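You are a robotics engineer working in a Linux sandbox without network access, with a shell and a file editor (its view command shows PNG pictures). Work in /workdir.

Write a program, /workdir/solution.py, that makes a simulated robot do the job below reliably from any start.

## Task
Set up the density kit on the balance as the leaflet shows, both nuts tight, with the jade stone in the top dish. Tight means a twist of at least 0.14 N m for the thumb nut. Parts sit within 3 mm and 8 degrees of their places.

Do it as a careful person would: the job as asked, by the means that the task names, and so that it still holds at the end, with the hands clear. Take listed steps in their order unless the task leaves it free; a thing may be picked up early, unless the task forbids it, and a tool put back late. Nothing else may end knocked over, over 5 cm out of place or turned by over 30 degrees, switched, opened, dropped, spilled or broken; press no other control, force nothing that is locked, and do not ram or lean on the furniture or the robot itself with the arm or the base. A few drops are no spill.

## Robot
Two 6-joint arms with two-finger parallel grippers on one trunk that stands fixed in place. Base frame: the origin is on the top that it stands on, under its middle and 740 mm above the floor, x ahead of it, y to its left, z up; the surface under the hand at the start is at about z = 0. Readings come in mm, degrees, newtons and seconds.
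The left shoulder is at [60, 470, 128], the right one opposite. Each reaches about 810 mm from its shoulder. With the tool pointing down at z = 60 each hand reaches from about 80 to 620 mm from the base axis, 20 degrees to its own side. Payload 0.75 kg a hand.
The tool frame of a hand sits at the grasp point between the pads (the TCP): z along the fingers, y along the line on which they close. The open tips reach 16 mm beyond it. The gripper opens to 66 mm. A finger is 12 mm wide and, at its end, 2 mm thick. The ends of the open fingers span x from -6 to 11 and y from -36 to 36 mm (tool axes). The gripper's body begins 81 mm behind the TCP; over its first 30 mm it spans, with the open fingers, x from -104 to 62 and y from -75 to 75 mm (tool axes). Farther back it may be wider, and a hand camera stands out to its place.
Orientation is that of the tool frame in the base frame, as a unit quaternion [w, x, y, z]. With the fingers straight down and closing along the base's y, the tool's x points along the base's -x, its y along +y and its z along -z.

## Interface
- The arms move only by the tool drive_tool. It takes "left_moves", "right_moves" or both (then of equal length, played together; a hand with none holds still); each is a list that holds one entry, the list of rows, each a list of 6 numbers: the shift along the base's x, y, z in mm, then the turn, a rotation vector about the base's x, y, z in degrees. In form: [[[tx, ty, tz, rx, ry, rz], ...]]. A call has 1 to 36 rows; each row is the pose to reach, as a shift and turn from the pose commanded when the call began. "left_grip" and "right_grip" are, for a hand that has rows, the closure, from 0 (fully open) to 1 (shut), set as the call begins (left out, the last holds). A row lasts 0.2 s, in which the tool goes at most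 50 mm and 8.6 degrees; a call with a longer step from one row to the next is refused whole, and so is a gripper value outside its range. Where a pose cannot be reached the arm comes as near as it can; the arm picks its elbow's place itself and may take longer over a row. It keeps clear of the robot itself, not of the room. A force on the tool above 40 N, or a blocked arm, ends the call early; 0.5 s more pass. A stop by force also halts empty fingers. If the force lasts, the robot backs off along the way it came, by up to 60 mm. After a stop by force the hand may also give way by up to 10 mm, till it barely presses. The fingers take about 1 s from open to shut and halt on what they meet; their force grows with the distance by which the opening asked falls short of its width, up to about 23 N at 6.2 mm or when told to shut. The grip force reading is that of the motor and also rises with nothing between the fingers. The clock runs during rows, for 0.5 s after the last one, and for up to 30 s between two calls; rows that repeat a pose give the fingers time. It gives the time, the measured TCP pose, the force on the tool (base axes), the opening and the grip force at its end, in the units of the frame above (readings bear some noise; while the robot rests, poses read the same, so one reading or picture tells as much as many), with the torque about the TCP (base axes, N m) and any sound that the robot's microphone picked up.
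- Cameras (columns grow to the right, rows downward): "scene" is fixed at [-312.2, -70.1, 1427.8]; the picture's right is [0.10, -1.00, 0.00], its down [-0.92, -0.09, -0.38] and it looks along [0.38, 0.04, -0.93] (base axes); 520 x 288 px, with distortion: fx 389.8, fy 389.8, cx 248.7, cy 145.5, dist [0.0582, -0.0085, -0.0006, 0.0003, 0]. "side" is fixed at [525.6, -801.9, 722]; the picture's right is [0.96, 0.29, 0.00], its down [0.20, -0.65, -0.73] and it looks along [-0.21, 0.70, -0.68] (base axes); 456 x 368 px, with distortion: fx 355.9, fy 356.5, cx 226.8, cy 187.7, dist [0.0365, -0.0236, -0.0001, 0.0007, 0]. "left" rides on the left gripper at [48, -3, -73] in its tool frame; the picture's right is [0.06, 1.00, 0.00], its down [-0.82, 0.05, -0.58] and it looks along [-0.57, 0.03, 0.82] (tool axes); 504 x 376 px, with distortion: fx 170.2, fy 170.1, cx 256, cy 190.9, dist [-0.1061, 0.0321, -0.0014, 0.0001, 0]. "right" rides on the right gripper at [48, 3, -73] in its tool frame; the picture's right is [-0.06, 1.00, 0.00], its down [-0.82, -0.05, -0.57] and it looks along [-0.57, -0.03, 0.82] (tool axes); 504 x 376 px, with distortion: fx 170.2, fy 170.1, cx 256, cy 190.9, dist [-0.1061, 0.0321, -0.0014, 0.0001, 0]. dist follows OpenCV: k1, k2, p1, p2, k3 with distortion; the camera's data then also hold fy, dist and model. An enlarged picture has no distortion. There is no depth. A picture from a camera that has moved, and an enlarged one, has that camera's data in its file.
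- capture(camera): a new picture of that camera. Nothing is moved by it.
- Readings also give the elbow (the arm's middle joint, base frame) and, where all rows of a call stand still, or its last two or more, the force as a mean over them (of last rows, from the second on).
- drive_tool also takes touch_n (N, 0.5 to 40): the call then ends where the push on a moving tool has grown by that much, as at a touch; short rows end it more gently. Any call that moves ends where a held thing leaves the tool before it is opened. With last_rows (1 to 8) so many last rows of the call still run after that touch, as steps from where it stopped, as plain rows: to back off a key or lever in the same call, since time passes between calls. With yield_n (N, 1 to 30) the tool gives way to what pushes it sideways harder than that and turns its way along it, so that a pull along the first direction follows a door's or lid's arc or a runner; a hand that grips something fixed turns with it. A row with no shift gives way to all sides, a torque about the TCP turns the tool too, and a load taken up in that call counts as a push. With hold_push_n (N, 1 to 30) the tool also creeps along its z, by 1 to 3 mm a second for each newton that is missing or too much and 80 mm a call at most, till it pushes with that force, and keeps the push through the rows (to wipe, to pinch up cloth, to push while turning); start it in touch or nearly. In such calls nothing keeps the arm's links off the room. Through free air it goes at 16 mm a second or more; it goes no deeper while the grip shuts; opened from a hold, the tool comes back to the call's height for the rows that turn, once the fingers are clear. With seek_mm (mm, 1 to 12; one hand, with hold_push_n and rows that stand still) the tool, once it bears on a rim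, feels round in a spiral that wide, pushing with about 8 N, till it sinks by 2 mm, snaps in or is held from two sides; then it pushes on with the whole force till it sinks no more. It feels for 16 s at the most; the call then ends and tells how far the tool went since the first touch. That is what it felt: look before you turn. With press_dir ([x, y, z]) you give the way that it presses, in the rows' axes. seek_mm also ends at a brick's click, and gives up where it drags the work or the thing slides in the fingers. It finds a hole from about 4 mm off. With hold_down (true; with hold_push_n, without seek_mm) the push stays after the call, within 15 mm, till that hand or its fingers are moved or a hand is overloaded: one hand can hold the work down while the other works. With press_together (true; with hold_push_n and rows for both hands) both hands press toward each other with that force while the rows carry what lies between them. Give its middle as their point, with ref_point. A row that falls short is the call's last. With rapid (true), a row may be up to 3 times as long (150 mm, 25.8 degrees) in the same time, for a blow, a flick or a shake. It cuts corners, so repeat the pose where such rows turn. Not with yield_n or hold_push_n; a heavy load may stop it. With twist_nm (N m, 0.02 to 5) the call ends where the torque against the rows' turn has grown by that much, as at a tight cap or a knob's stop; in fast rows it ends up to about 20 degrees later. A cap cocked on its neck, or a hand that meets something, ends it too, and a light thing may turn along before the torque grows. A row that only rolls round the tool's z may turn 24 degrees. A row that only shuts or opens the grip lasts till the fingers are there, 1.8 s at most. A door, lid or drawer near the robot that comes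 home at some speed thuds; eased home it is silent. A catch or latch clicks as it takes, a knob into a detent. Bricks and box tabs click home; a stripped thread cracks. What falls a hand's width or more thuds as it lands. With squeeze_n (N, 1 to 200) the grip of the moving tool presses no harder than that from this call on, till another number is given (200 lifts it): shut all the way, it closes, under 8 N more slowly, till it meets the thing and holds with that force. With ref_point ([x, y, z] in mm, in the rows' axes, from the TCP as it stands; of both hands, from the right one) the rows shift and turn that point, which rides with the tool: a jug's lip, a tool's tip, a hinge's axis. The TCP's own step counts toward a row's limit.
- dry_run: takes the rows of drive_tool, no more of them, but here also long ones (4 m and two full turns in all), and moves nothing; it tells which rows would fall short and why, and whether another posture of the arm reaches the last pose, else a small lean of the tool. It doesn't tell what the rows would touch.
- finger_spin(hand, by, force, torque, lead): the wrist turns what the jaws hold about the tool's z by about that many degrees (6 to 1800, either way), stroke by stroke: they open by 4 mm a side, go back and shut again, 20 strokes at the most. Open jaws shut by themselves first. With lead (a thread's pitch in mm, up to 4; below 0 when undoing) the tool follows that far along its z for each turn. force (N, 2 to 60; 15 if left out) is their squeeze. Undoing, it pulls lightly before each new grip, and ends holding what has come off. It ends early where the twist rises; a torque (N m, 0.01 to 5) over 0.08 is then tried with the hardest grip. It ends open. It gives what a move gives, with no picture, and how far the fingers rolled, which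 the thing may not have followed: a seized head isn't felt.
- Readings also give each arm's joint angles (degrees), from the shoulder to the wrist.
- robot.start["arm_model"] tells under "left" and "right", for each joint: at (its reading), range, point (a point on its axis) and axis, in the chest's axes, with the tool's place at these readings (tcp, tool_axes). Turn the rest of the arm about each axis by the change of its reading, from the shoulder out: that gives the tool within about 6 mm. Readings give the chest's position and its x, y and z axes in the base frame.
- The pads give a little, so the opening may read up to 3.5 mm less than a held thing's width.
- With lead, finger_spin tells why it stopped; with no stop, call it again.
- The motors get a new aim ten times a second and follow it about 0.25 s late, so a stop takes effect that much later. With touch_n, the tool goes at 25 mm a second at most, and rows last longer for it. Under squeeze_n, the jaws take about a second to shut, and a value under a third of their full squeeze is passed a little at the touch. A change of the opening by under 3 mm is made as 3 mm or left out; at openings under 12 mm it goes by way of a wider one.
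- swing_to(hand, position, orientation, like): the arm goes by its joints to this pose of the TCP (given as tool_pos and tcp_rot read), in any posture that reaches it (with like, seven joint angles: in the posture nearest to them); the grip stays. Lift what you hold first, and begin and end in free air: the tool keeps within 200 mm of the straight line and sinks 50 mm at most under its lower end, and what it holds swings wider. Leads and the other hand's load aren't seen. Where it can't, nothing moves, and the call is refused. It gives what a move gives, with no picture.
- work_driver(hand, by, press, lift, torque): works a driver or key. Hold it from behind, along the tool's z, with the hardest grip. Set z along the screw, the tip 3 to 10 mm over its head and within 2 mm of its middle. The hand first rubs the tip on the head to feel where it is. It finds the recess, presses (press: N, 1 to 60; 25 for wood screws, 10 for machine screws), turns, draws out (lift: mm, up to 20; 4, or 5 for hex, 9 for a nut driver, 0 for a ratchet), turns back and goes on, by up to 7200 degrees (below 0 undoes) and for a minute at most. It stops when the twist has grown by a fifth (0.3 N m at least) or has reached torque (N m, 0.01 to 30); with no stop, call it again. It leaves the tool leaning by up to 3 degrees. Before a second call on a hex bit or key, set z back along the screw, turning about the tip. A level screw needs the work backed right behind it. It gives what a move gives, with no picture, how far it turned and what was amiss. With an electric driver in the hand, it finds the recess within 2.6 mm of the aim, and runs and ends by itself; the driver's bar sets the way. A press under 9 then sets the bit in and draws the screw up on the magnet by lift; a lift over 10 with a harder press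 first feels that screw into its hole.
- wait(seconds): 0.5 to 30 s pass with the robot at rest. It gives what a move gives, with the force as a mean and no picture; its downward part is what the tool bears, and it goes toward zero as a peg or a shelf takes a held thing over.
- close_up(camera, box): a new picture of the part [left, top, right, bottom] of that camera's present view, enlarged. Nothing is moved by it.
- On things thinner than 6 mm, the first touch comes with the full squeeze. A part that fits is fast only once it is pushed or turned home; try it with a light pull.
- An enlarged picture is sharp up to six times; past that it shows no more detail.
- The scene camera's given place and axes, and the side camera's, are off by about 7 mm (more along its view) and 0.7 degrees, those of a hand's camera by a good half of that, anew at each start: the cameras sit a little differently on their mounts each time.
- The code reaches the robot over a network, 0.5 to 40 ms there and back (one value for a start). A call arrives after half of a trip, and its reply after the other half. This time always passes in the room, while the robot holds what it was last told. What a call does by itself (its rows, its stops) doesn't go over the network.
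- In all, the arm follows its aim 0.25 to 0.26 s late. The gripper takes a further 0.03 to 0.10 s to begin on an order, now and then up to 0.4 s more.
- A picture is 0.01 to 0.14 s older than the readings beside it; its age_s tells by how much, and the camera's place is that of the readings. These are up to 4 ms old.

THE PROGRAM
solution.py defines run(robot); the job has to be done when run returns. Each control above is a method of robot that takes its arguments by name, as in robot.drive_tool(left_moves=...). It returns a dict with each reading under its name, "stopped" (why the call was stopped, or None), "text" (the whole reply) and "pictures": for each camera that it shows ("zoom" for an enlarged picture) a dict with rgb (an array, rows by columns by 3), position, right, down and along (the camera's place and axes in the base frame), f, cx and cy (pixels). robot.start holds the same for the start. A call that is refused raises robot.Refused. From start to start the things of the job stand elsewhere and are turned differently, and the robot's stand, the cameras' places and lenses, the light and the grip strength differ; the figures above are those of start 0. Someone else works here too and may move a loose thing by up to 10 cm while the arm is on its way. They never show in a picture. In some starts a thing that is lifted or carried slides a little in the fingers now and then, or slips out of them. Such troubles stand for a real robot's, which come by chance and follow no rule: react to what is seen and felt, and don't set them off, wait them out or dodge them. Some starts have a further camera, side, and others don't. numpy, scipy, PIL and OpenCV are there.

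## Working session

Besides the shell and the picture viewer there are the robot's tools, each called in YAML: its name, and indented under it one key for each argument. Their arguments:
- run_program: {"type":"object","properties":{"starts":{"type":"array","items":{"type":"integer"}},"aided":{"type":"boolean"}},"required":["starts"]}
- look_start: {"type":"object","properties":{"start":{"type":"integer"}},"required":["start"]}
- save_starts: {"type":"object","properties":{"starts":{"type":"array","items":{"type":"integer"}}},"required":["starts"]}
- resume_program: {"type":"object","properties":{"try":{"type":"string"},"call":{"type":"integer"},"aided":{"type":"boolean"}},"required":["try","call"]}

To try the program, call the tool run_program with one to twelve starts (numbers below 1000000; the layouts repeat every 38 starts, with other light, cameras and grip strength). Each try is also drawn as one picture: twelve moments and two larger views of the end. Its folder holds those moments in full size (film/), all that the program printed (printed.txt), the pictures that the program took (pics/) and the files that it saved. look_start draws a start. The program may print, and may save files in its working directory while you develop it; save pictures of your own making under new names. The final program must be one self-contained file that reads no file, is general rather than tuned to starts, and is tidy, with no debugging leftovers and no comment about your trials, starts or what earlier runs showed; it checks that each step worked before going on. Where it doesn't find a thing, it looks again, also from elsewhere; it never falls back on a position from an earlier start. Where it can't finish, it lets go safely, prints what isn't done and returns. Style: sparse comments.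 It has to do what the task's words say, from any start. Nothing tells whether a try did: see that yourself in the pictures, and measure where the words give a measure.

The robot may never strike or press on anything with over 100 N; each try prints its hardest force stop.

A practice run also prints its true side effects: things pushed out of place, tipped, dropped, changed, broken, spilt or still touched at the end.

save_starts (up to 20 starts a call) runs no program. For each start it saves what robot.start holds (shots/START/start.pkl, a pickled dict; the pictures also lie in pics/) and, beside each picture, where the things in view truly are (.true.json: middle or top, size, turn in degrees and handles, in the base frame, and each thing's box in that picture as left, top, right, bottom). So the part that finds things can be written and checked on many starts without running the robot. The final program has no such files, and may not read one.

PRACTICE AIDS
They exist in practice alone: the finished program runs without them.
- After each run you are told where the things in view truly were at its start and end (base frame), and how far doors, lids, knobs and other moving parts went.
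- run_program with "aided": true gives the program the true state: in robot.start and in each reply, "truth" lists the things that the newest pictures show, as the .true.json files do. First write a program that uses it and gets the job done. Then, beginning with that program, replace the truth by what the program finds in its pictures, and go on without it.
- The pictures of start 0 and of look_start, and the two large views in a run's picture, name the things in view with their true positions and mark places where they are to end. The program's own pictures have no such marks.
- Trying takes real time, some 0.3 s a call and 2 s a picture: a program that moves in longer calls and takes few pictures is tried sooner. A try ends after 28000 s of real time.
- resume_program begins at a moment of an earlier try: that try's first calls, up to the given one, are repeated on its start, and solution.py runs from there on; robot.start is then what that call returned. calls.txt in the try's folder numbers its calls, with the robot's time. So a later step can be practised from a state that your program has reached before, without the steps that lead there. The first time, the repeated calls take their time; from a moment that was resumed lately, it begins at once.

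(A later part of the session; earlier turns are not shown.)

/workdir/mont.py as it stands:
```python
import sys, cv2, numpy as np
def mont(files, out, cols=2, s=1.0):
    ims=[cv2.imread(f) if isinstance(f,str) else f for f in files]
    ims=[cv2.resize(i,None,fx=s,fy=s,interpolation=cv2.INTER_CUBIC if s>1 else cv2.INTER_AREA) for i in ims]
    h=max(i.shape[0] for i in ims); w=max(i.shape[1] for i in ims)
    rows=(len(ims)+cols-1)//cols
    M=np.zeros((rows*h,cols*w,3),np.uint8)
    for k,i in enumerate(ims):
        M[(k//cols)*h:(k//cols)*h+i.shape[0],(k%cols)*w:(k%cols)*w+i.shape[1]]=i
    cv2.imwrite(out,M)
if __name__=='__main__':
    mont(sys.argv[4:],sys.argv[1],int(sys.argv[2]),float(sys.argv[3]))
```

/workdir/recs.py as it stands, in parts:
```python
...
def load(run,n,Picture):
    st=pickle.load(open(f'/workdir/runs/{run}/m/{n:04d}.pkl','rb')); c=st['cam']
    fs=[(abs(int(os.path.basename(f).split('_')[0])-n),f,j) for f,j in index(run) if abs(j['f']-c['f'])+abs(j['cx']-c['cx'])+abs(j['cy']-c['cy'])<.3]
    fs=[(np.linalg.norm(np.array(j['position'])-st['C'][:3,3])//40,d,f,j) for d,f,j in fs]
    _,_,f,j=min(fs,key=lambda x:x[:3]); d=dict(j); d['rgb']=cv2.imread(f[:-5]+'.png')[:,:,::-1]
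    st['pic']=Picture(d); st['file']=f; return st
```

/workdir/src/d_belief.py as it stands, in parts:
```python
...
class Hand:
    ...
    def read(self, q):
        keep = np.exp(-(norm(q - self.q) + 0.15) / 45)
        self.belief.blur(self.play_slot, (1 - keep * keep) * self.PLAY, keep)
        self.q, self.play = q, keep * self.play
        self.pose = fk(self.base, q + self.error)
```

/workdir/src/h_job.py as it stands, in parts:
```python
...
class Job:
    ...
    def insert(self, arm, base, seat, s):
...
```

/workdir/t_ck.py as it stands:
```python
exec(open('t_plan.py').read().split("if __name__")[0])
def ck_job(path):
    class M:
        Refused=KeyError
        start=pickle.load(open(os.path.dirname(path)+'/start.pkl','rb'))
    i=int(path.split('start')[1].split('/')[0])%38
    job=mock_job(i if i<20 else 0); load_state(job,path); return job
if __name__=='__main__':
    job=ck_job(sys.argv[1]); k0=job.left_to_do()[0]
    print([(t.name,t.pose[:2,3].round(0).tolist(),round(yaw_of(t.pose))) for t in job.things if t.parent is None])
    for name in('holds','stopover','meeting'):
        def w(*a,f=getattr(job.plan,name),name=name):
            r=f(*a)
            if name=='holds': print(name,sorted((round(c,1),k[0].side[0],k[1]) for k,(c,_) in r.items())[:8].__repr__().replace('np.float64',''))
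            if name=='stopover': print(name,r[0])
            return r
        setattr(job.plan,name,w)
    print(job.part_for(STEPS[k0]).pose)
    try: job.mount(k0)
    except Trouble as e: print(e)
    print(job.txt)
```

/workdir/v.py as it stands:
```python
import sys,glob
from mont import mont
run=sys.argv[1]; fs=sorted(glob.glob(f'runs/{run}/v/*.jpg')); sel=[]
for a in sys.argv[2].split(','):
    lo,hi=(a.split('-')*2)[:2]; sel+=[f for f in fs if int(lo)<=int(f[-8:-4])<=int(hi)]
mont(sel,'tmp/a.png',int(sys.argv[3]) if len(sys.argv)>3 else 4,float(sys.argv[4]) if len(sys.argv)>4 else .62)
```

```bash
cd /workdir; sed -n 1,46p runs/037_start27/log.txt | cut -c1-170; sed -n 151,175p runs/037_start27/log.txt | cut -c1-170; python3 v.py 037_start27 182-192 3 0.8
```

```text
  18    19   FOUND balance scene 0.71 [289. -80.  34.] yaw -81 lean 0
  18    24   FOUND holder scene 0.71 [ 436. -289.   64.] yaw -90 lean 0
  18    24   FOUND leaflet scene 0.55 [602. -76. 133.] yaw -90 lean 0
  18    47   FOUND bar scene 0.81 [357. 270.   5.] yaw 88 lean 0
  18    47   FOUND bridge scene 0.68 [197. 246.  27.] yaw 89 lean 0
  18    47   FOUND beaker scene 0.67 [275.  96.  35.] yaw 0 lean 0
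  18    47   FOUND frame scene 0.65 [440. 165.  75.] yaw 71 lean 0
  18    86   FOUND collar scene 0.83 [ 259. -235.    4.] yaw -0 lean 0
  18    86   FOUND post scene 0.70 [441.  -4.   5.] yaw -158 lean 89
  18    86   FOUND jade scene 0.78 [189. 340.   7.] yaw -0 lean 0
  18    86   FOUND weight scene 0.77 [  43. -104.    6.] yaw 0 lean 0
  18    86   FOUND weight scene 0.75 [ 368. -456.    6.] yaw 0 lean 0
  18    86   FOUND nut scene 0.61 [ 229. -313.    6.] yaw 0 lean 0
  18    86   FOUND nut scene 0.54 [ 459. -119.    7.] yaw 0 lean 0
  18    86 searched scene missing ['dish']
  20   111     fit fingers 0.91 n72 odd 0.6 [-3.97  1.35  1.37  0.08 -0.07  0.05]
  22   114     fit fingers 0.92 n77 odd 0.3 [-0.3   0.07  0.57  0.04 -0.09  0.11]
  24   123     fit balance 0.76 n625 odd 0.2 [-8.43  1.56 -5.25 -0.52  0.74  1.08]
  27   134     fit balance 0.79 n478 odd 0.2 [-0.37 -0.48 -0.13 -0.1  -0.06 -0.19]
  29   143     fit balance 0.77 n517 odd 1.6 [ 1.04 -0.31  1.76 -0.32 -0.03 -0.09]
  29   143 learn_arm> offsets [-0.35 -0.28  0.01  0.4  -0.61  0.64] sd [0.59 0.39 0.63 0.24 0.34 0.52]
  31   146     fit fingers 0.92 n67 odd 2.6 [-6.8   1.96 10.62  0.05  0.07 -0.16]
  33   148     fit fingers 0.89 n71 odd 0.4 [-0.44 -0.06  0.96  0.01  0.01  0.04]
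  36   160     fit balance 0.77 n534 odd 0.4 [-4.54 -5.83 -1.51 -0.82  0.9  -1.03]
  38   169     fit balance 0.80 n475 odd 0.4 [ 0.31  0.33 -0.77 -0.05  0.17  0.02]
  41   183     fit balance 0.80 n523 odd 0.7 [-0.19 -0.15  1.34 -0.05 -0.    0.22]
  41   183 learn_arm> offsets [ 0.32  0.08 -0.32 -1.31  0.41 -0.58] sd [0.31 0.5  0.71 0.2  0.34 0.61]
  41   183 examine post
  43   193 look_at> right [442.  -1.   5.] d173
  43   193 lose post
  44   195   FOUND post right 0.58 [443.  -0.   4.] yaw -158 lean 89
  44   195 examine nut
  46   202 look_at> right [ 458. -117.    6.] d141
  46   202 lose nut
  47   203   FOUND nut right 0.65 [ 461. -116.    7.] yaw -0 lean 0
  65   227   FOUND dish scene 0.57 [ 520. -403.    8.] yaw 0 lean 0
  65   227 searched scene missing []
  65   227 examine dish
  67   236 look_at> right [ 520. -403.    8.] d147
  67   236 lose dish
  68   241   FOUND dish right 0.66 [ 523. -401.    9.] yaw -0 lean 0
  68   241 CHECKPOINT 0_68 call 68
  68   241 === STEP (0, 'collar') clock 92.7
  69   247 pick right collar tilt 10 q [ 49.   1. 134.   3.  35. -14.]
  72   253     fit collar 0.70 n187 odd 0.9 [ 1.51 -1.69  0.28 -0.09 -0.26 -0.21]
  74   257     fit collar 0.59 n341 odd 0.6 [ 0.06 -0.24 -0.5   0.15  0.01 -0.11]
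 147   507 === STEP (2, 'weight') clock 206.0
 178   522 pick left weight tilt 40 q [-78.  49.  61. -42.  73. 101.]
 182   547     fit weight 0.74 n132 odd 1.0 [-0.85 -1.15 -1.97 -0.22 -0.    0.03]
 184   551     fit weight 0.12 n235 odd 1.5 [ 0.01 -0.93 -0.13 -0.09 -0.02 -0.02]
 185   553     CATCH UP weight 0.08 -> 0.56 n55 [ 31.06 -16.82   9.08  -0.15   0.65  -0.01]
 185   553     fit weight 0.58 n53 odd 0.4 [ 0.8  -0.08 -0.41 -0.31  0.59 -0.  ]
 186   558 settle> True [ 0.19  0.35 -1.39  0.31  0.2   0.11]
 188   561     fit weight 0.35 n203 odd 12.2 [ 7.84 -1.85 -2.95 -0.28 -0.38  0.03]
 189   561     CATCH UP weight 0.43 -> 0.82 n57 [22.48  0.32 -9.41  0.12  0.06  0.01]
 189   561     fit weight 0.81 n56 odd 0.1 [ 0.49  0.02 -0.24  0.26  0.11 -0.01]
 195   575 settle> False [-0.75 -5.53 22.97 -0.83 -0.01 -0.02]
 195   575 TROUBLE Trouble('the left hand does not get at the weight') pick<fetch<mount<advance
 197   579 CHECKPOINT 2_197 call 197
 197   579 === STEP (2, 'weight') clock 244.0
 228   606 pick right weight tilt 49 q [  76.   20.  123.   64.   58. -135.]
 233   623     fit weight 0.75 n123 odd 0.5 [ 0.4   0.76 -0.71  0.28 -0.85  0.01]
 235   627     fit weight 0.70 n215 odd 1.6 [-1.02 -0.19  0.38  0.12 -0.22 -0.06]
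 235   627 settle> True [ 1.56  0.35 -0.37 -0.29 -0.13 -0.01]
 237   630     fit weight 0.70 n204 odd 0.7 [-0.4   0.21  0.17  0.11  0.12 -0.02]
 238   633 settle> True [-0.24 -0.86 -0.28  0.13  0.17  0.06]
 238   633 close_on [ 0.25  0.9   0.17  0.   -0.2  -0.1 ]
 239   635 close_on> width 22.3
 241   642     fit weight 0.73 n152 odd 0.6 [ 0.37  0.32 -0.05  0.13  0.01 -0.03]
 241   642 insert right weight q [ 82.  44.  63. -49.  88. 111.]
 244   689     fit balance 0.72 n231 odd 2.0 [ 0.48 -1.06 -0.72 -0.    0.23 -0.04]
```

View /workdir/tmp/a.png

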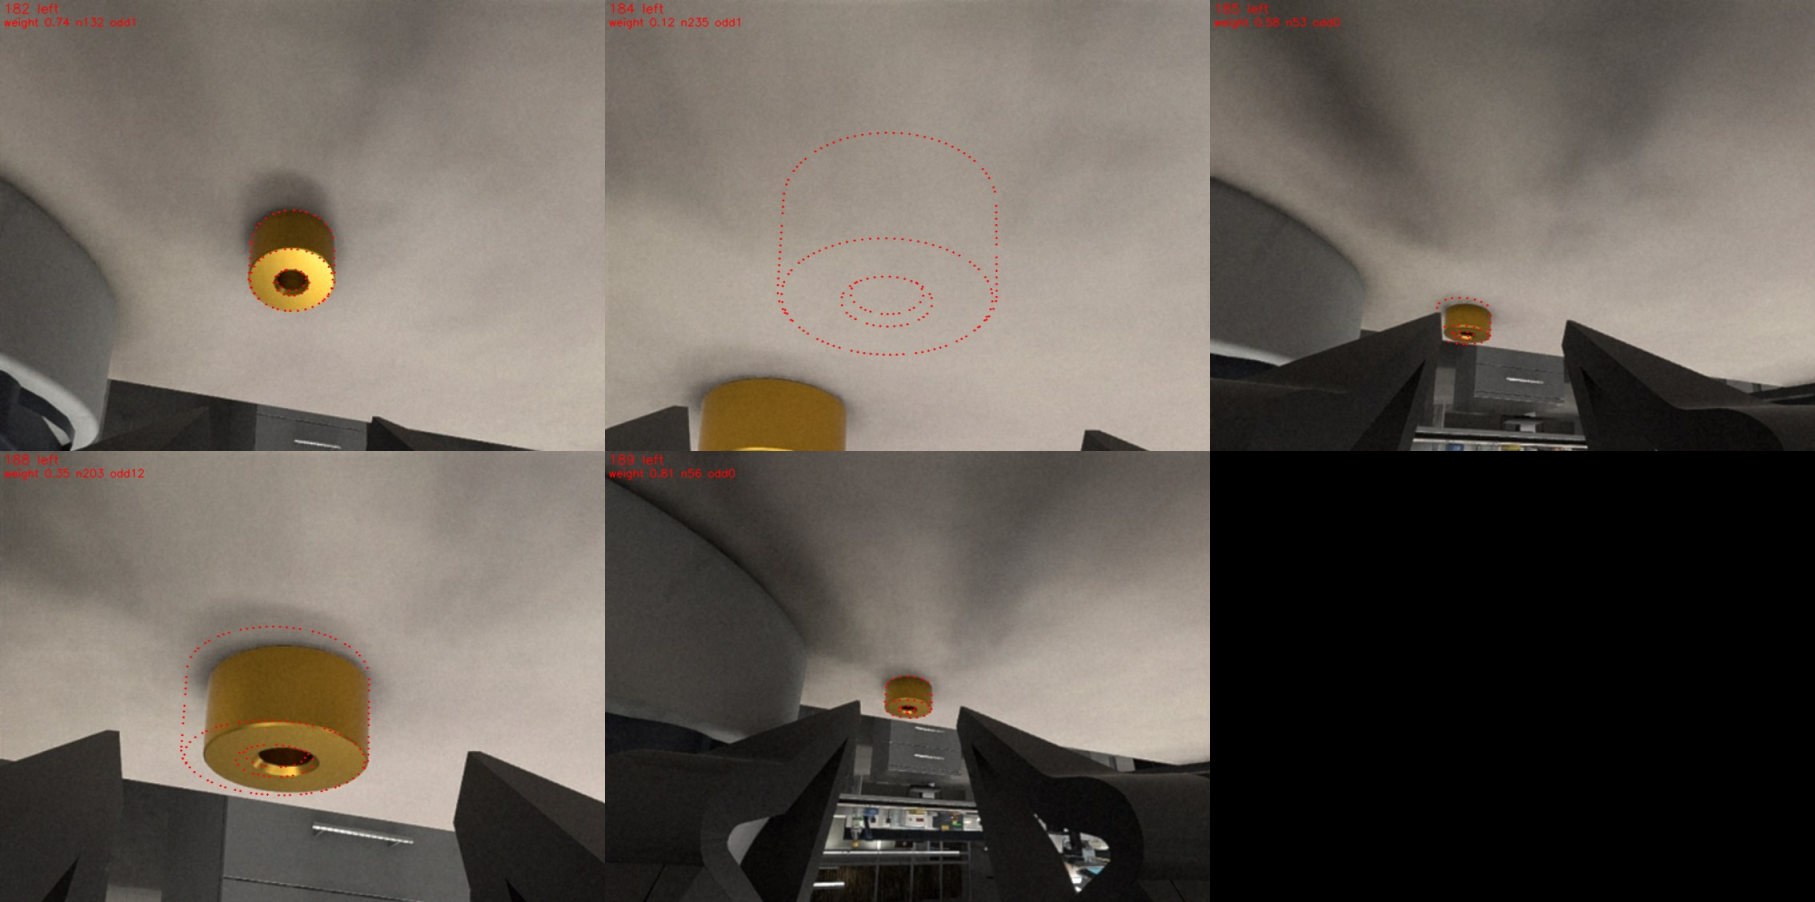

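```bash
cd /workdir; cat > tmp/ck27.py <<'E'
import sys; sys.path.insert(0,'/workdir')
exec(open('/workdir/t_ck.py').read().split("if __name__")[0])
np.set_printoptions(precision=2,suppress=True,linewidth=200)
import glob
for p in sorted(glob.glob('runs/%s/ck_*.pkl'%sys.argv[1]),key=lambda p:int(p.split('_')[-1][:-4])):
    job=ck_job(p); a=job.arms[int(sys.argv[2])]
    print(p.split('/')[-1],'err',a.hand.error,'OFF',a.lag.x[30:],'const',a.lag.x[0:30:5],'fric',a.lag.x[2:30:5],'sag',a.lag.x[1:30:5])
E
python3 tmp/ck27.py 037_start27 0; grep -n "" runs/037_start27/calls.txt | sed -n '186,197p;317,321p' | cut -c1-250; python3 - <<'E'
import pickle
C=pickle.load(open('/workdir/runs/037_start27/calls.pkl','rb'))
for n,nm,k,r in C:
    if n in (186,187,190,191,192,319,564) and isinstance(r,dict): print(n,[l for l in r['text'].split('\n') if not l.startswith(('left','right','chest'))], r.get('left_elbow'))
E
```

```text
186:186 231.9 s drive_tool
187:187 233.4 s drive_tool
188:188 233.4 s close_up
189:189 233.5 s close_up
190:190 234.8 s drive_tool
191:191 236.1 s drive_tool
192:192 237.4 s drive_tool
193:193 238.7 s drive_tool
194:194 240.0 s drive_tool
195:195 241.3 s drive_tool
196:196 242.1 s drive_tool
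197:197 244.0 s drive_tool
317:317 443.9 s drive_tool
318:318 451.6 s drive_tool
319:319 457.9 s drive_tool
320:320 457.9 s capture
321:321 459.0 s capture
186 ['clock: 231.9'] [98.9, 221.0, 301.0]
187 ['clock: 233.4'] [98.1, 217.1, 295.7]
190 ['clock: 234.8'] [97.2, 216.8, 295.0]
191 ['clock: 236.1'] [89.2, 215.9, 296.0]
192 ['clock: 237.4'] [85.0, 215.1, 295.0]
319 ['clock: 457.9'] [118.9, 228.9, 306.8]
564 ['clock: 841.6'] [217.1, 277.0, 305.1]Traceback (most recent call last):
  File "/workdir/tmp/ck27.py", line 2, in <module>
    exec(open('/workdir/t_ck.py').read().split("if __name__")[0])
    ~~~~^^^^^^^^^^^^^^^^^^^^^^^^^^^^^^^^^^^^^^^^^^^^^^^^^^^^^^^^^
  File "<string>", line 1
    exec(open('t_plan.py').read().split("
                                        ^
SyntaxError: unterminated string literal (detected at line 1)
```

```bash
cd /workdir; sed -i "s|exec(open('/workdir/t_ck.py').read().split(\"if __name__\")\[0\])|exec(open('/workdir/t_ck.py').read().split(\"\\\\nif __name__\")[0])|" tmp/ck27.py; head -3 tmp/ck27.py; python3 tmp/ck27.py 037_start27 0; cat src/g_eyes.py
```

```text
import sys; sys.path.insert(0,'/workdir')
exec(open('/workdir/t_ck.py').read().split("\nif __name__")[0])
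np.set_printoptions(precision=2,suppress=True,linewidth=200)
ck_0_68.pkl err [-0.45 -0.27  0.    0.46 -0.61  0.63] OFF [-0.96  0.97  6.26  0.46 -0.86 -0.14] const [ 0.04 -0.02 -0.04  0.   -0.03 -0.  ] fric [0.14 0.67 0.06 0.09 0.18 0.16] sag [ 0.   -0.19 -0.05 -0.38 -0.55  0.  ]
ck_1_114.pkl err [-0.53 -0.2  -0.1   0.6  -0.73  0.57] OFF [-0.96  0.97  6.26  0.46 -0.86 -0.14] const [ 0.04 -0.02 -0.04  0.   -0.03 -0.  ] fric [0.14 0.67 0.06 0.09 0.18 0.16] sag [ 0.   -0.19 -0.05 -0.38 -0.55  0.  ]
ck_2_147.pkl err [-0.49 -0.39  0.12  0.61 -0.67  0.53] OFF [-0.51  0.86  5.65  0.43 -0.85 -0.06] const [ 0.02 -0.04 -0.03  0.04 -0.05 -0.02] fric [0.11 0.65 0.06 0.09 0.16 0.19] sag [ 0.   -0.2  -0.05 -0.55 -0.63  0.  ]
ck_2_197.pkl err [-0.48 -0.42  0.08  0.57 -0.69  0.63] OFF [  7.28  -1.37 136.47  -5.2   -0.95   6.68] const [ 0.02 -0.03 -0.02  0.01 -0.05 -0.01] fric [0.1  0.65 0.05 0.1  0.19 0.2 ] sag [ 0.   -0.19 -0.05 -0.6  -0.56  0.  ]
ck_3_260.pkl err [-0.49 -0.28 -0.01  0.62 -0.68  0.61] OFF [-25.66 -15.1  135.62  -4.78  -1.98   4.17] const [ 0.02 -0.01 -0.02 -0.   -0.04 -0.01] fric [0.1  0.65 0.07 0.12 0.21 0.23] sag [ 0.   -0.19 -0.05 -0.6  -0.57  0.  ]
ck_4_301.pkl err [-0.48 -0.22 -0.11  0.64 -0.71  0.54] OFF [-25.66 -15.1  135.62  -4.78  -1.98   4.17] const [ 0.02 -0.01 -0.02 -0.   -0.04 -0.01] fric [0.1  0.65 0.07 0.12 0.21 0.23] sag [ 0.   -0.19 -0.05 -0.6  -0.57  0.  ]
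ck_4_323.pkl err [-0.45 -0.13 -0.23  0.63 -0.59  0.62] OFF [  3.15  24.76 150.25  -7.62   0.85   2.55] const [ 0.02 -0.02 -0.02 -0.01 -0.05 -0.  ] fric [0.1  0.66 0.04 0.11 0.19 0.22] sag [ 0.   -0.19 -0.05 -0.61 -0.55  0.  ]
ck_4_328.pkl err [-0.45 -0.13 -0.23  0.63 -0.59  0.62] OFF [-10.58  14.23 140.97  -6.39   2.74   4.71] const [ 0.02 -0.02 -0.02 -0.01 -0.05 -0.  ] fric [0.1  0.66 0.04 0.11 0.19 0.22] sag [ 0.   -0.19 -0.05 -0.61 -0.55  0.  ]
ck_4_344.pkl err [-0.45 -0.13 -0.23  0.63 -0.59  0.62] OFF [-10.97   2.98 139.73  -9.18  -0.27   4.56] const [ 0.03 -0.02 -0.02 -0.01 -0.07 -0.  ] fric [0.11 0.67 0.02 0.13 0.18 0.21] sag [ 0.   -0.19 -0.04 -0.58 -0.56  0.  ]
ck_4_447.pkl err [-0.5  -0.24 -0.14  0.65 -0.64  0.57] OFF [-25.97 -15.57 139.44  -4.72  -2.67   3.5 ] const [ 0.03 -0.   -0.02 -0.02 -0.07  0.  ] fric [ 0.11  0.66 -0.    0.16  0.17  0.19] sag [ 0.   -0.2  -0.04 -0.56 -0.57  0.  ]
ck_5_484.pkl err [-0.53 -0.22 -0.16  0.67 -0.64  0.56] OFF [-25.97 -15.57 139.44  -4.72  -2.67   3.5 ] const [ 0.03 -0.   -0.02 -0.02 -0.07  0.  ] fric [ 0.11  0.66 -0.    0.16  0.17  0.19] sag [ 0.   -0.2  -0.04 -0.56 -0.57  0.  ]
ck_6_560.pkl err [-0.53 -0.23 -0.14  0.65 -0.65  0.57] OFF [-25.97 -15.57 139.44  -4.72  -2.67   3.5 ] const [ 0.03 -0.   -0.02 -0.02 -0.07  0.  ] fric [ 0.11  0.66 -0.    0.16  0.17  0.19] sag [ 0.   -0.2  -0.04 -0.56 -0.57  0.  ]
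ck_6_567.pkl err [-0.53 -0.23 -0.13  0.62 -0.6   0.58] OFF [-15.25  -0.52 149.14  -4.19  -0.42   6.2 ] const [ 0.02  0.   -0.02 -0.02 -0.07  0.  ] fric [ 0.11  0.65 -0.    0.16  0.17  0.19] sag [ 0.   -0.2  -0.04 -0.56 -0.57  0.  ]
ck_6_568.pkl err [-0.53 -0.23 -0.14  0.64 -0.65  0.57] OFF [-27.25 -15.24 139.89  -4.92  -2.73   3.91] const [ 0.02  0.01 -0.02 -0.02 -0.07  0.  ] fric [ 0.11  0.65 -0.    0.16  0.17  0.2 ] sag [ 0.   -0.2  -0.04 -0.56 -0.57  0.  ]
ck_6_615.pkl err [-0.52 -0.21 -0.13  0.62 -0.66  0.54] OFF [ -5.42  -1.67 141.66  -5.74  -1.39   4.73] const [-0.01  0.02 -0.02 -0.04 -0.06  0.  ] fric [0.12 0.65 0.   0.16 0.18 0.19] sag [ 0.   -0.2  -0.04 -0.56 -0.57  0.  ]
ck_6_644.pkl err [-0.52 -0.19 -0.12  0.68 -0.7   0.55] OFF [ -7.11  -6.1  140.25  -5.59  -2.04   7.7 ] const [-0.02  0.03 -0.02 -0.04 -0.06  0.  ] fric [0.12 0.64 0.   0.16 0.18 0.19] sag [ 0.   -0.2  -0.04 -0.56 -0.57  0.  ]
ck_6_696.pkl err [-0.54 -0.23 -0.13  0.6  -0.64  0.58] OFF [-16.69   0.47 149.78  -4.1   -0.21   6.29] const [-0.03  0.04 -0.02 -0.04 -0.06  0.  ] fric [0.12 0.64 0.   0.16 0.18 0.19] sag [ 0.   -0.2  -0.04 -0.56 -0.57  0.  ]
ck_6_732.pkl err [-0.53 -0.24 -0.09  0.62 -0.56  0.54] OFF [ -5.01  -3.09 140.09  -5.89  -1.43   4.82] const [-0.05  0.05 -0.01 -0.05 -0.05  0.  ] fric [0.12 0.64 0.   0.16 0.18 0.19] sag [ 0.   -0.2  -0.04 -0.56 -0.57  0.  ]


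# ---------------------------------------------------------------- seeing
GOOD_FIT, GLASS_FIT, FAIR_FIND, SURE_FIND = 0.4, 0.33, 0.47, 0.58
TABLE, FAR_SIDE = ((-20, -560), (630, 560)), ((380, -260), (720, 260))
TIERS = (('balance',), ('leaflet', 'holder'), ('frame', 'bridge', 'bar', 'beaker'),
         ('hanger', 'thermometer', 'post', 'collar', 'dish', 'jade', 'weight', 'nut'))
DECK_SHAPE = Shape()
DECK_SHAPE.box((-96, 96), (-70, 68), (DECK - 1, DECK))
PLACES = np.mgrid[30:571:30, -510:511:30, 5:6].reshape(3, -1).T


def colour_doubt(name, light, red, blue):
    """How much the colour, given as logarithms against what is round the thing, speaks against its name."""
    if name in ('bar', 'collar'):
        return 0.25 * (light > -0.2)
    if name in ('jade', 'bridge'):
        return 0.45 * (red > -0.25)
    if name in ('nut', 'post', 'frame', 'hanger'):
        return 0.2 * (max(abs(red), abs(blue)) > 0.22 or light < -0.4)
    if name in ('weight', 'dish'):
        return 0.2 * (red < -0.25 or blue > -0.35 and light < 0.1)
    return 0


def corners(T, xs, ys, zs):
    return apply(T, [(x, y, z) for x in xs for y in ys for z in zs])


def bounds(thing, margin=0.0):
    low, high = thing.shape.skin()[1:]
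    return corners(thing.pose, *zip(low - margin, high + margin))


class Eyes:
    def __init__(self, robot, belief, arms, things):
        self.robot, self.belief, self.arms, self.things = robot, belief, arms, things
        self.hands = [arm.hand for arm in arms]
        self.wide = Picture(robot.start['pictures']['scene'])
        self.camera, self.side = Node(belief, None, self.wide.given, spread(7, 7, 14, 0.7, 0.7, 0.7)), 'scene'
        self.duds, self.unseen = [], np.ones(len(PLACES))

    def picture(self, owner, points=None):
        """A picture from the camera of an arm or of the scene, enlarged round the points if they are given."""
        wide, box = owner.wide, None
        if points is not None:
            size = np.array([wide.w, wide.h], float)
            u = np.clip(wide.project(apply(inv(owner.camera.pose), points)), 0, size)
            share = max(((u.max(0) - u.min(0) + 8) / size).max(), 1 / 6)
            corner = np.clip((u.max(0) + u.min(0) - share * size) / 2, 0, (1 - share) * size)
            box = np.r_[corner, corner + share * size].tolist() if share < 0.8 else None
        reply = self.robot.close_up(camera=owner.side, box=box) if box else self.robot.capture(camera=owner.side)
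        if owner in self.arms:
            owner.take(reply)
        return Picture(reply['pictures']['zoom' if box else owner.side])

    def mosaic(self, owner, area):
        """Enlarged pictures of an area of the table, joined into one with about a pixel to the millimetre."""
        size = np.array([owner.wide.w, owner.wide.h], float)
        P = apply(inv(owner.camera.pose), corners(np.eye(4), *zip(*area), (0, 60)))
        u = np.clip(owner.wide.project(P), 0.06 * size * (owner in self.arms), size - 0.06 * size * (owner in self.arms))
        tile = size / np.clip(np.linalg.norm(P, axis=1).mean() / owner.wide.f[0], 2, 6)
        low = np.minimum(u.min(0), size - tile)
        high = np.maximum(u.max(0) - tile, low)
        xs, ys = (np.linspace(a, b, int(np.ceil((b - a) / (0.88 * t))) + 1) for a, b, t in zip(low, high, tile))
        boxes = [np.r_[x, y, (x, y) + tile].tolist() for x in xs for y in ys]
        return Picture(stitch([self.robot.close_up(camera=owner.side, box=box)['pictures']['zoom'] for box in boxes]))

    def screens(self, owner, skip=()):
        """What may stand in the camera's way. A held thing may seem to dip into what it bears on."""
        give = 2.5 * any(t.parent in self.hands for t in skip)
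        out = [(t.shape, raised(t.pose, -give)) for t in self.things if t.found and t not in skip]
        for arm in self.arms:
            out += arm.parts[arm is owner:]
        return out

    def measure(self, node, group, pic, owner, screens, wider=0):
        cov = 2 * self.belief.doubt(node, owner.camera) + spread(0.3, 0.3, 0.3, 0.2, 0.2, 0.2) + wider
        found = fit([(pic, owner.camera.pose, screens)], group, node.pose, cov)
        if found:
            found.pull = (found.H + np.linalg.inv(cov)) @ untwist(inv(node.pose) @ found.T)
        return found

    def accept(self, node, found, owner):
        """Take in a fit, trusting it no further than the shapes are right."""
        to_eye = inv(node.pose) @ owner.camera.pose[:, 3]
        model = spread(0.05, 0.05, 0.05, 0.06, 0.06, 0.06)
        model[:3, :3] += 0.003 ** 2 * np.outer(to_eye[:3], to_eye[:3])
        cap = np.linalg.inv(np.eye(6) + found.H @ model)
        self.belief.learn(self.belief.between(node, owner.camera), cap @ found.H, cap @ found.pull)

    def catch_up(self, thing, pic, owner, wider):
        """Follow the thing, with all that rides on it, if it fits clearly better elsewhere within the range wider."""
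        members = [thing] + [t for t in self.things if t.found and t.rides_on(thing)]
        group, screens = [(t.shape, t.on(thing)) for t in members], self.screens(owner, members)
        near, far = (self.measure(thing, group, pic, owner, screens, w) for w in (0, wider))
        if far and far.count > 25 and far.score > max(GOOD_FIT, near.score + 0.04 if near and near.odd < 25 else 0):
            thing.loosen(wider)
            far.H = far.H / 2
            far.pull = far.pull / 2
            self.accept(thing, far, owner)

    def match(self, thing, pic, owner, wider=None):
        """Fit the thing in the picture: True, False, or None where too little of it shows."""
        if wider is not None:
            self.catch_up(thing, pic, owner, wider)
        found = self.measure(thing, [(thing.shape, np.eye(4))], pic, owner, self.screens(owner, [thing]))
        if found is None or found.count < 14:
            return None
        if found.score < (GLASS_FIT if thing.shape.clear else GOOD_FIT) or found.odd > 25:
            return False
        self.accept(thing, found, owner)
        C = inv(owner.camera.pose)
        still = [(t.shape, C @ t.pose) for t in self.things if t.found and t is not thing and t.parent not in self.hands]
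        pic.claim(outline(pic, thing.shape, C @ found.T, still))
        return True

    def calibrate(self, arm):
        """Find the camera's place on the hand from the fingers in its picture."""
        found = self.measure(arm.hand, [(fingertips_shape(arm.width), np.eye(4))], self.picture(arm), arm, [])
        if found and found.score > 0.5:
            self.accept(arm.hand, found, arm)
            return True
        return False

    def hidden(self, points, eye, more=()):
        """Which of the points the large things keep from the eye."""
        out = np.zeros(len(points), bool)
        large = [(t.shape, t.pose) for t in self.things if t.found and t.middle[2] > 15]
        for shape, T in large + [(s, np.eye(4)) for s in ROOM[2:]] + list(more):
            out |= shape.hides(apply(inv(T), points), apply(inv(T), eye), -8)
        return out

    def sees(self, arm, T, points):
        """Which of the points the hand's camera has in plain view from the tool's pose T."""
        C = T @ arm.camera.local
        P = apply(inv(C), points)
        near = (P[:, 2] > 40) & (np.linalg.norm(P, axis=1) < 520) & arm.wide.inside(arm.wide.project(P), 45)
        return near & ~self.hidden(points, C[:3, 3], gripper(T, 66)[1:])

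    def shows(self, arm, T, thing):
        """The share of the thing's outline that the hand's camera sees from the tool's pose T."""
        B = inv(T @ arm.camera.local)
        screens = [(t.shape, t.pose) for t in self.things if t.found and t is not thing] + gripper(T, 66)[1:]
        seen, whole = (len(outline(arm.wide, thing.shape, B @ thing.pose, [(s, B @ S) for s, S in others], 2).w)
                       for others in (screens, ()))
        return seen / max(whole, 1)

    def expect(self, near):
        """Begin a search anew, with the odds on the places near the point if one is given."""
        self.unseen = 1.0 - self.hidden(PLACES, np.array([300, 0, 9000]))
        if near is not None:
            self.unseen *= 1 + 60 * np.exp(-((PLACES - near)[:, :2] ** 2).sum(1) / 80 ** 2)

    def likeliest(self):
        """The part of the table that is most worth a look, and the odds of the places round it."""
        apart = np.linalg.norm(PLACES[:, None] - PLACES, axis=2)
        k = (np.exp(-(apart / 110) ** 2) @ self.unseen).argmax()
        odds = self.unseen * (apart[k] < 190)
        self.unseen[apart[k] < 100] *= 0.6
        return PLACES[k], odds

    def blockers(self, owner):
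        arms = [(FOREARM, chain(arm.base, arm.q)[2]) for arm in self.arms if arm is not owner]
        return self.screens(owner) + [(ROOM[3], np.eye(4))] + arms

    def search(self, owner, area):
        """Look over an area for all that is not found yet, the large things first."""
        pic = self.mosaic(owner, area)
        for tier in TIERS:
            self.identify([t for t in self.things if t.name in tier and not t.located], pic, owner, area)
        self.identify([t for t in self.things if t.fell and not t.located], pic, owner, area, DECK)
        within = ((PLACES[:, :2] > area[0]) & (PLACES[:, :2] < area[1])).all(1)
        if owner in self.arms:
            self.unseen[within & self.sees(owner, owner.hand.pose, PLACES)] *= 0.04
        else:
            self.unseen[within & ~self.hidden(PLACES, owner.camera.pose[:3, 3], self.blockers(owner))] *= 0.2

    def identify(self, lost, pic, owner, area, level=0.0, close=False):
        """Take the best fits of the lost things, on the table or at the level of the balance's deck, for those things."""
        balance, B, screens = self.things[0], inv(owner.camera.pose), self.blockers(owner)
        filled = pic.cover([(s, B @ T) for s, T in screens if not level or s is not balance.shape])
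        if level:
            filled |= 1 - pic.cover([(DECK_SHAPE, B @ balance.pose)])
            area = np.clip([balance.pose[:2, 3] - 105, balance.pose[:2, 3] + 105], *area)
        if np.ptp(area, axis=0).min() < 10:
            return
        free = 1 - cv2.dilate(filled, np.ones((5, 5), np.uint8))
        kinds = {t.name: t for t in sorted(lost, key=lambda t: t.fell)}
        finds = [f for thing in kinds.values() for f in self.spot(thing, pic, owner, area, screens, free, level, close)]
        for f in sorted(finds, key=lambda f: -f.rank):
            thing = next((t for t in lost if t.name == f.name and not t.located), None)
            others = [(t.shape, t.pose) for t in self.things if t.found] + [(s, np.eye(4)) for s in ROOM[2:]]
            if thing and f.worth > (GOOD_FIT + 0.01 if close and f.name != 'post' else FAIR_FIND):
                flat = raised(f.flat, 1)
                if all(gap(thing.shape, flat, s, T, 1) > -3 and norm((T - flat)[:3, 3]) > 15 for s, T in others):
                    thing.fell = kinds[f.name].fell
                    thing.sure = f.worth > SURE_FIND and not thing.fell
                    thing.doubtful = bool(thing.kind.grips) and not close and (f.name == 'post' or not thing.sure)
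                    self.adopt(thing, f, owner)

    def spot(self, thing, pic, owner, area, screens, free, level, close):
        """Fits of that kind of thing at rest on the level, each with its worth."""
        K, C = thing.kind, owner.camera.pose
        doubt = np.sqrt(np.diag(self.belief.doubt(owner.camera)))
        depth, lean = np.clip(2 * doubt[:3].max(), 4, 12), np.clip(doubt[3:].max(), 0.8, 4)
        for rest in (raised(R, level) for R in K.rests + K.falls * thing.fell):
            period = K.period if abs(rest[2, 2]) > 0.99 else 360
            within, yaws = (FAR_SIDE, (-120, -60)) if thing.name == 'leaflet' else (area, (0, period))
            poses, step, turn_step = scan(pic, C, K.shape, rest, yaws, within, free, 5 if period else 8)
            cov = spread(step / 2 + 3, step / 2 + 3, depth, lean, lean, turn_step / 1.5 if period else 0.01)
            for T, propped in product(poses, (False, True)[:1 + (close and thing.fell and period > 0)]):
                wider = propped * spread(3, 3, 7, 11, 11, 5)
                f = fit([(pic, C, screens)], [(K.shape, np.eye(4))], T, about(T, pose(T[:3, 3]), cov + wider), 2)
                if f and f.count > 11:
                    upright = f.T @ inv(rest)
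                    f.name, f.period = thing.name, period
                    f.flat = f.T if propped else shift(*upright[:2, 3]) @ rz(yaw_of(upright)) @ rest
                    f.worth = self.worth(f, pic, C, free) - 0.08 * propped
                    # A post's arm that points at the camera hardly shows, so one that is seen lying flat counts for more.
                    f.rank = f.worth - propped + (0.1 * abs(rest[2, 0]) if f.name == 'post' else 0.02 * (rest[2, 2] > 0.9))
                    yield f

    def worth(self, f, pic, C, free):
        """A fit's score, less where it is much hidden, has the wrong colour or has led astray before."""
        shape, T = KINDS[f.name].shape, inv(C) @ f.T
        shown = f.count / max(len(outline(pic, shape, T).w), 1)
        worth = f.score - 0.004 * f.odd - max(0, 0.6 - shown) - 0.1 * (not pic.inside(pic.project(T[:3, 3])))
        worth -= 0.12 * sum(name == f.name and norm(p - f.flat[:3, 3]) < 15 for name, p in self.duds)
        if f.name == 'post':
            arm = fit([(pic, C, [])], [(POST_ARM, np.eye(4))], f.T, spread(0.2, 0.2, 0.2, 0.1, 0.1, 0.1), 1)
            worth -= np.clip(0.5 - (arm.score if arm else 0), 0, 0.15)
        body, k = pic.cover([(shape, T)]), int(6 * pic.f[0] / norm(T[:3, 3]))
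        near, far = (cv2.dilate(body, np.ones((n * k + 1,) * 2, np.uint8)) for n in (2, 4))
        masks = [m * free > 0 for m in (cv2.erode(body, np.ones((3, 3), np.uint8)), far - near)]
        if min(m.sum() for m in masks) < 4:
            return worth - 0.15
        r, g, b = np.subtract(*[np.median(np.log(pic.rgb[m] + 8.0), axis=0) for m in masks])
        return worth - colour_doubt(f.name, (r + g + b) / 3, r - g, b - g)

    def adopt(self, thing, f, owner):
        thing.lay(f.flat, 60, 20 if f.period else 0.1)
        thing.located, f.pull = True, f.H @ untwist(inv(f.flat) @ f.T)
        self.accept(thing, f, owner)
```

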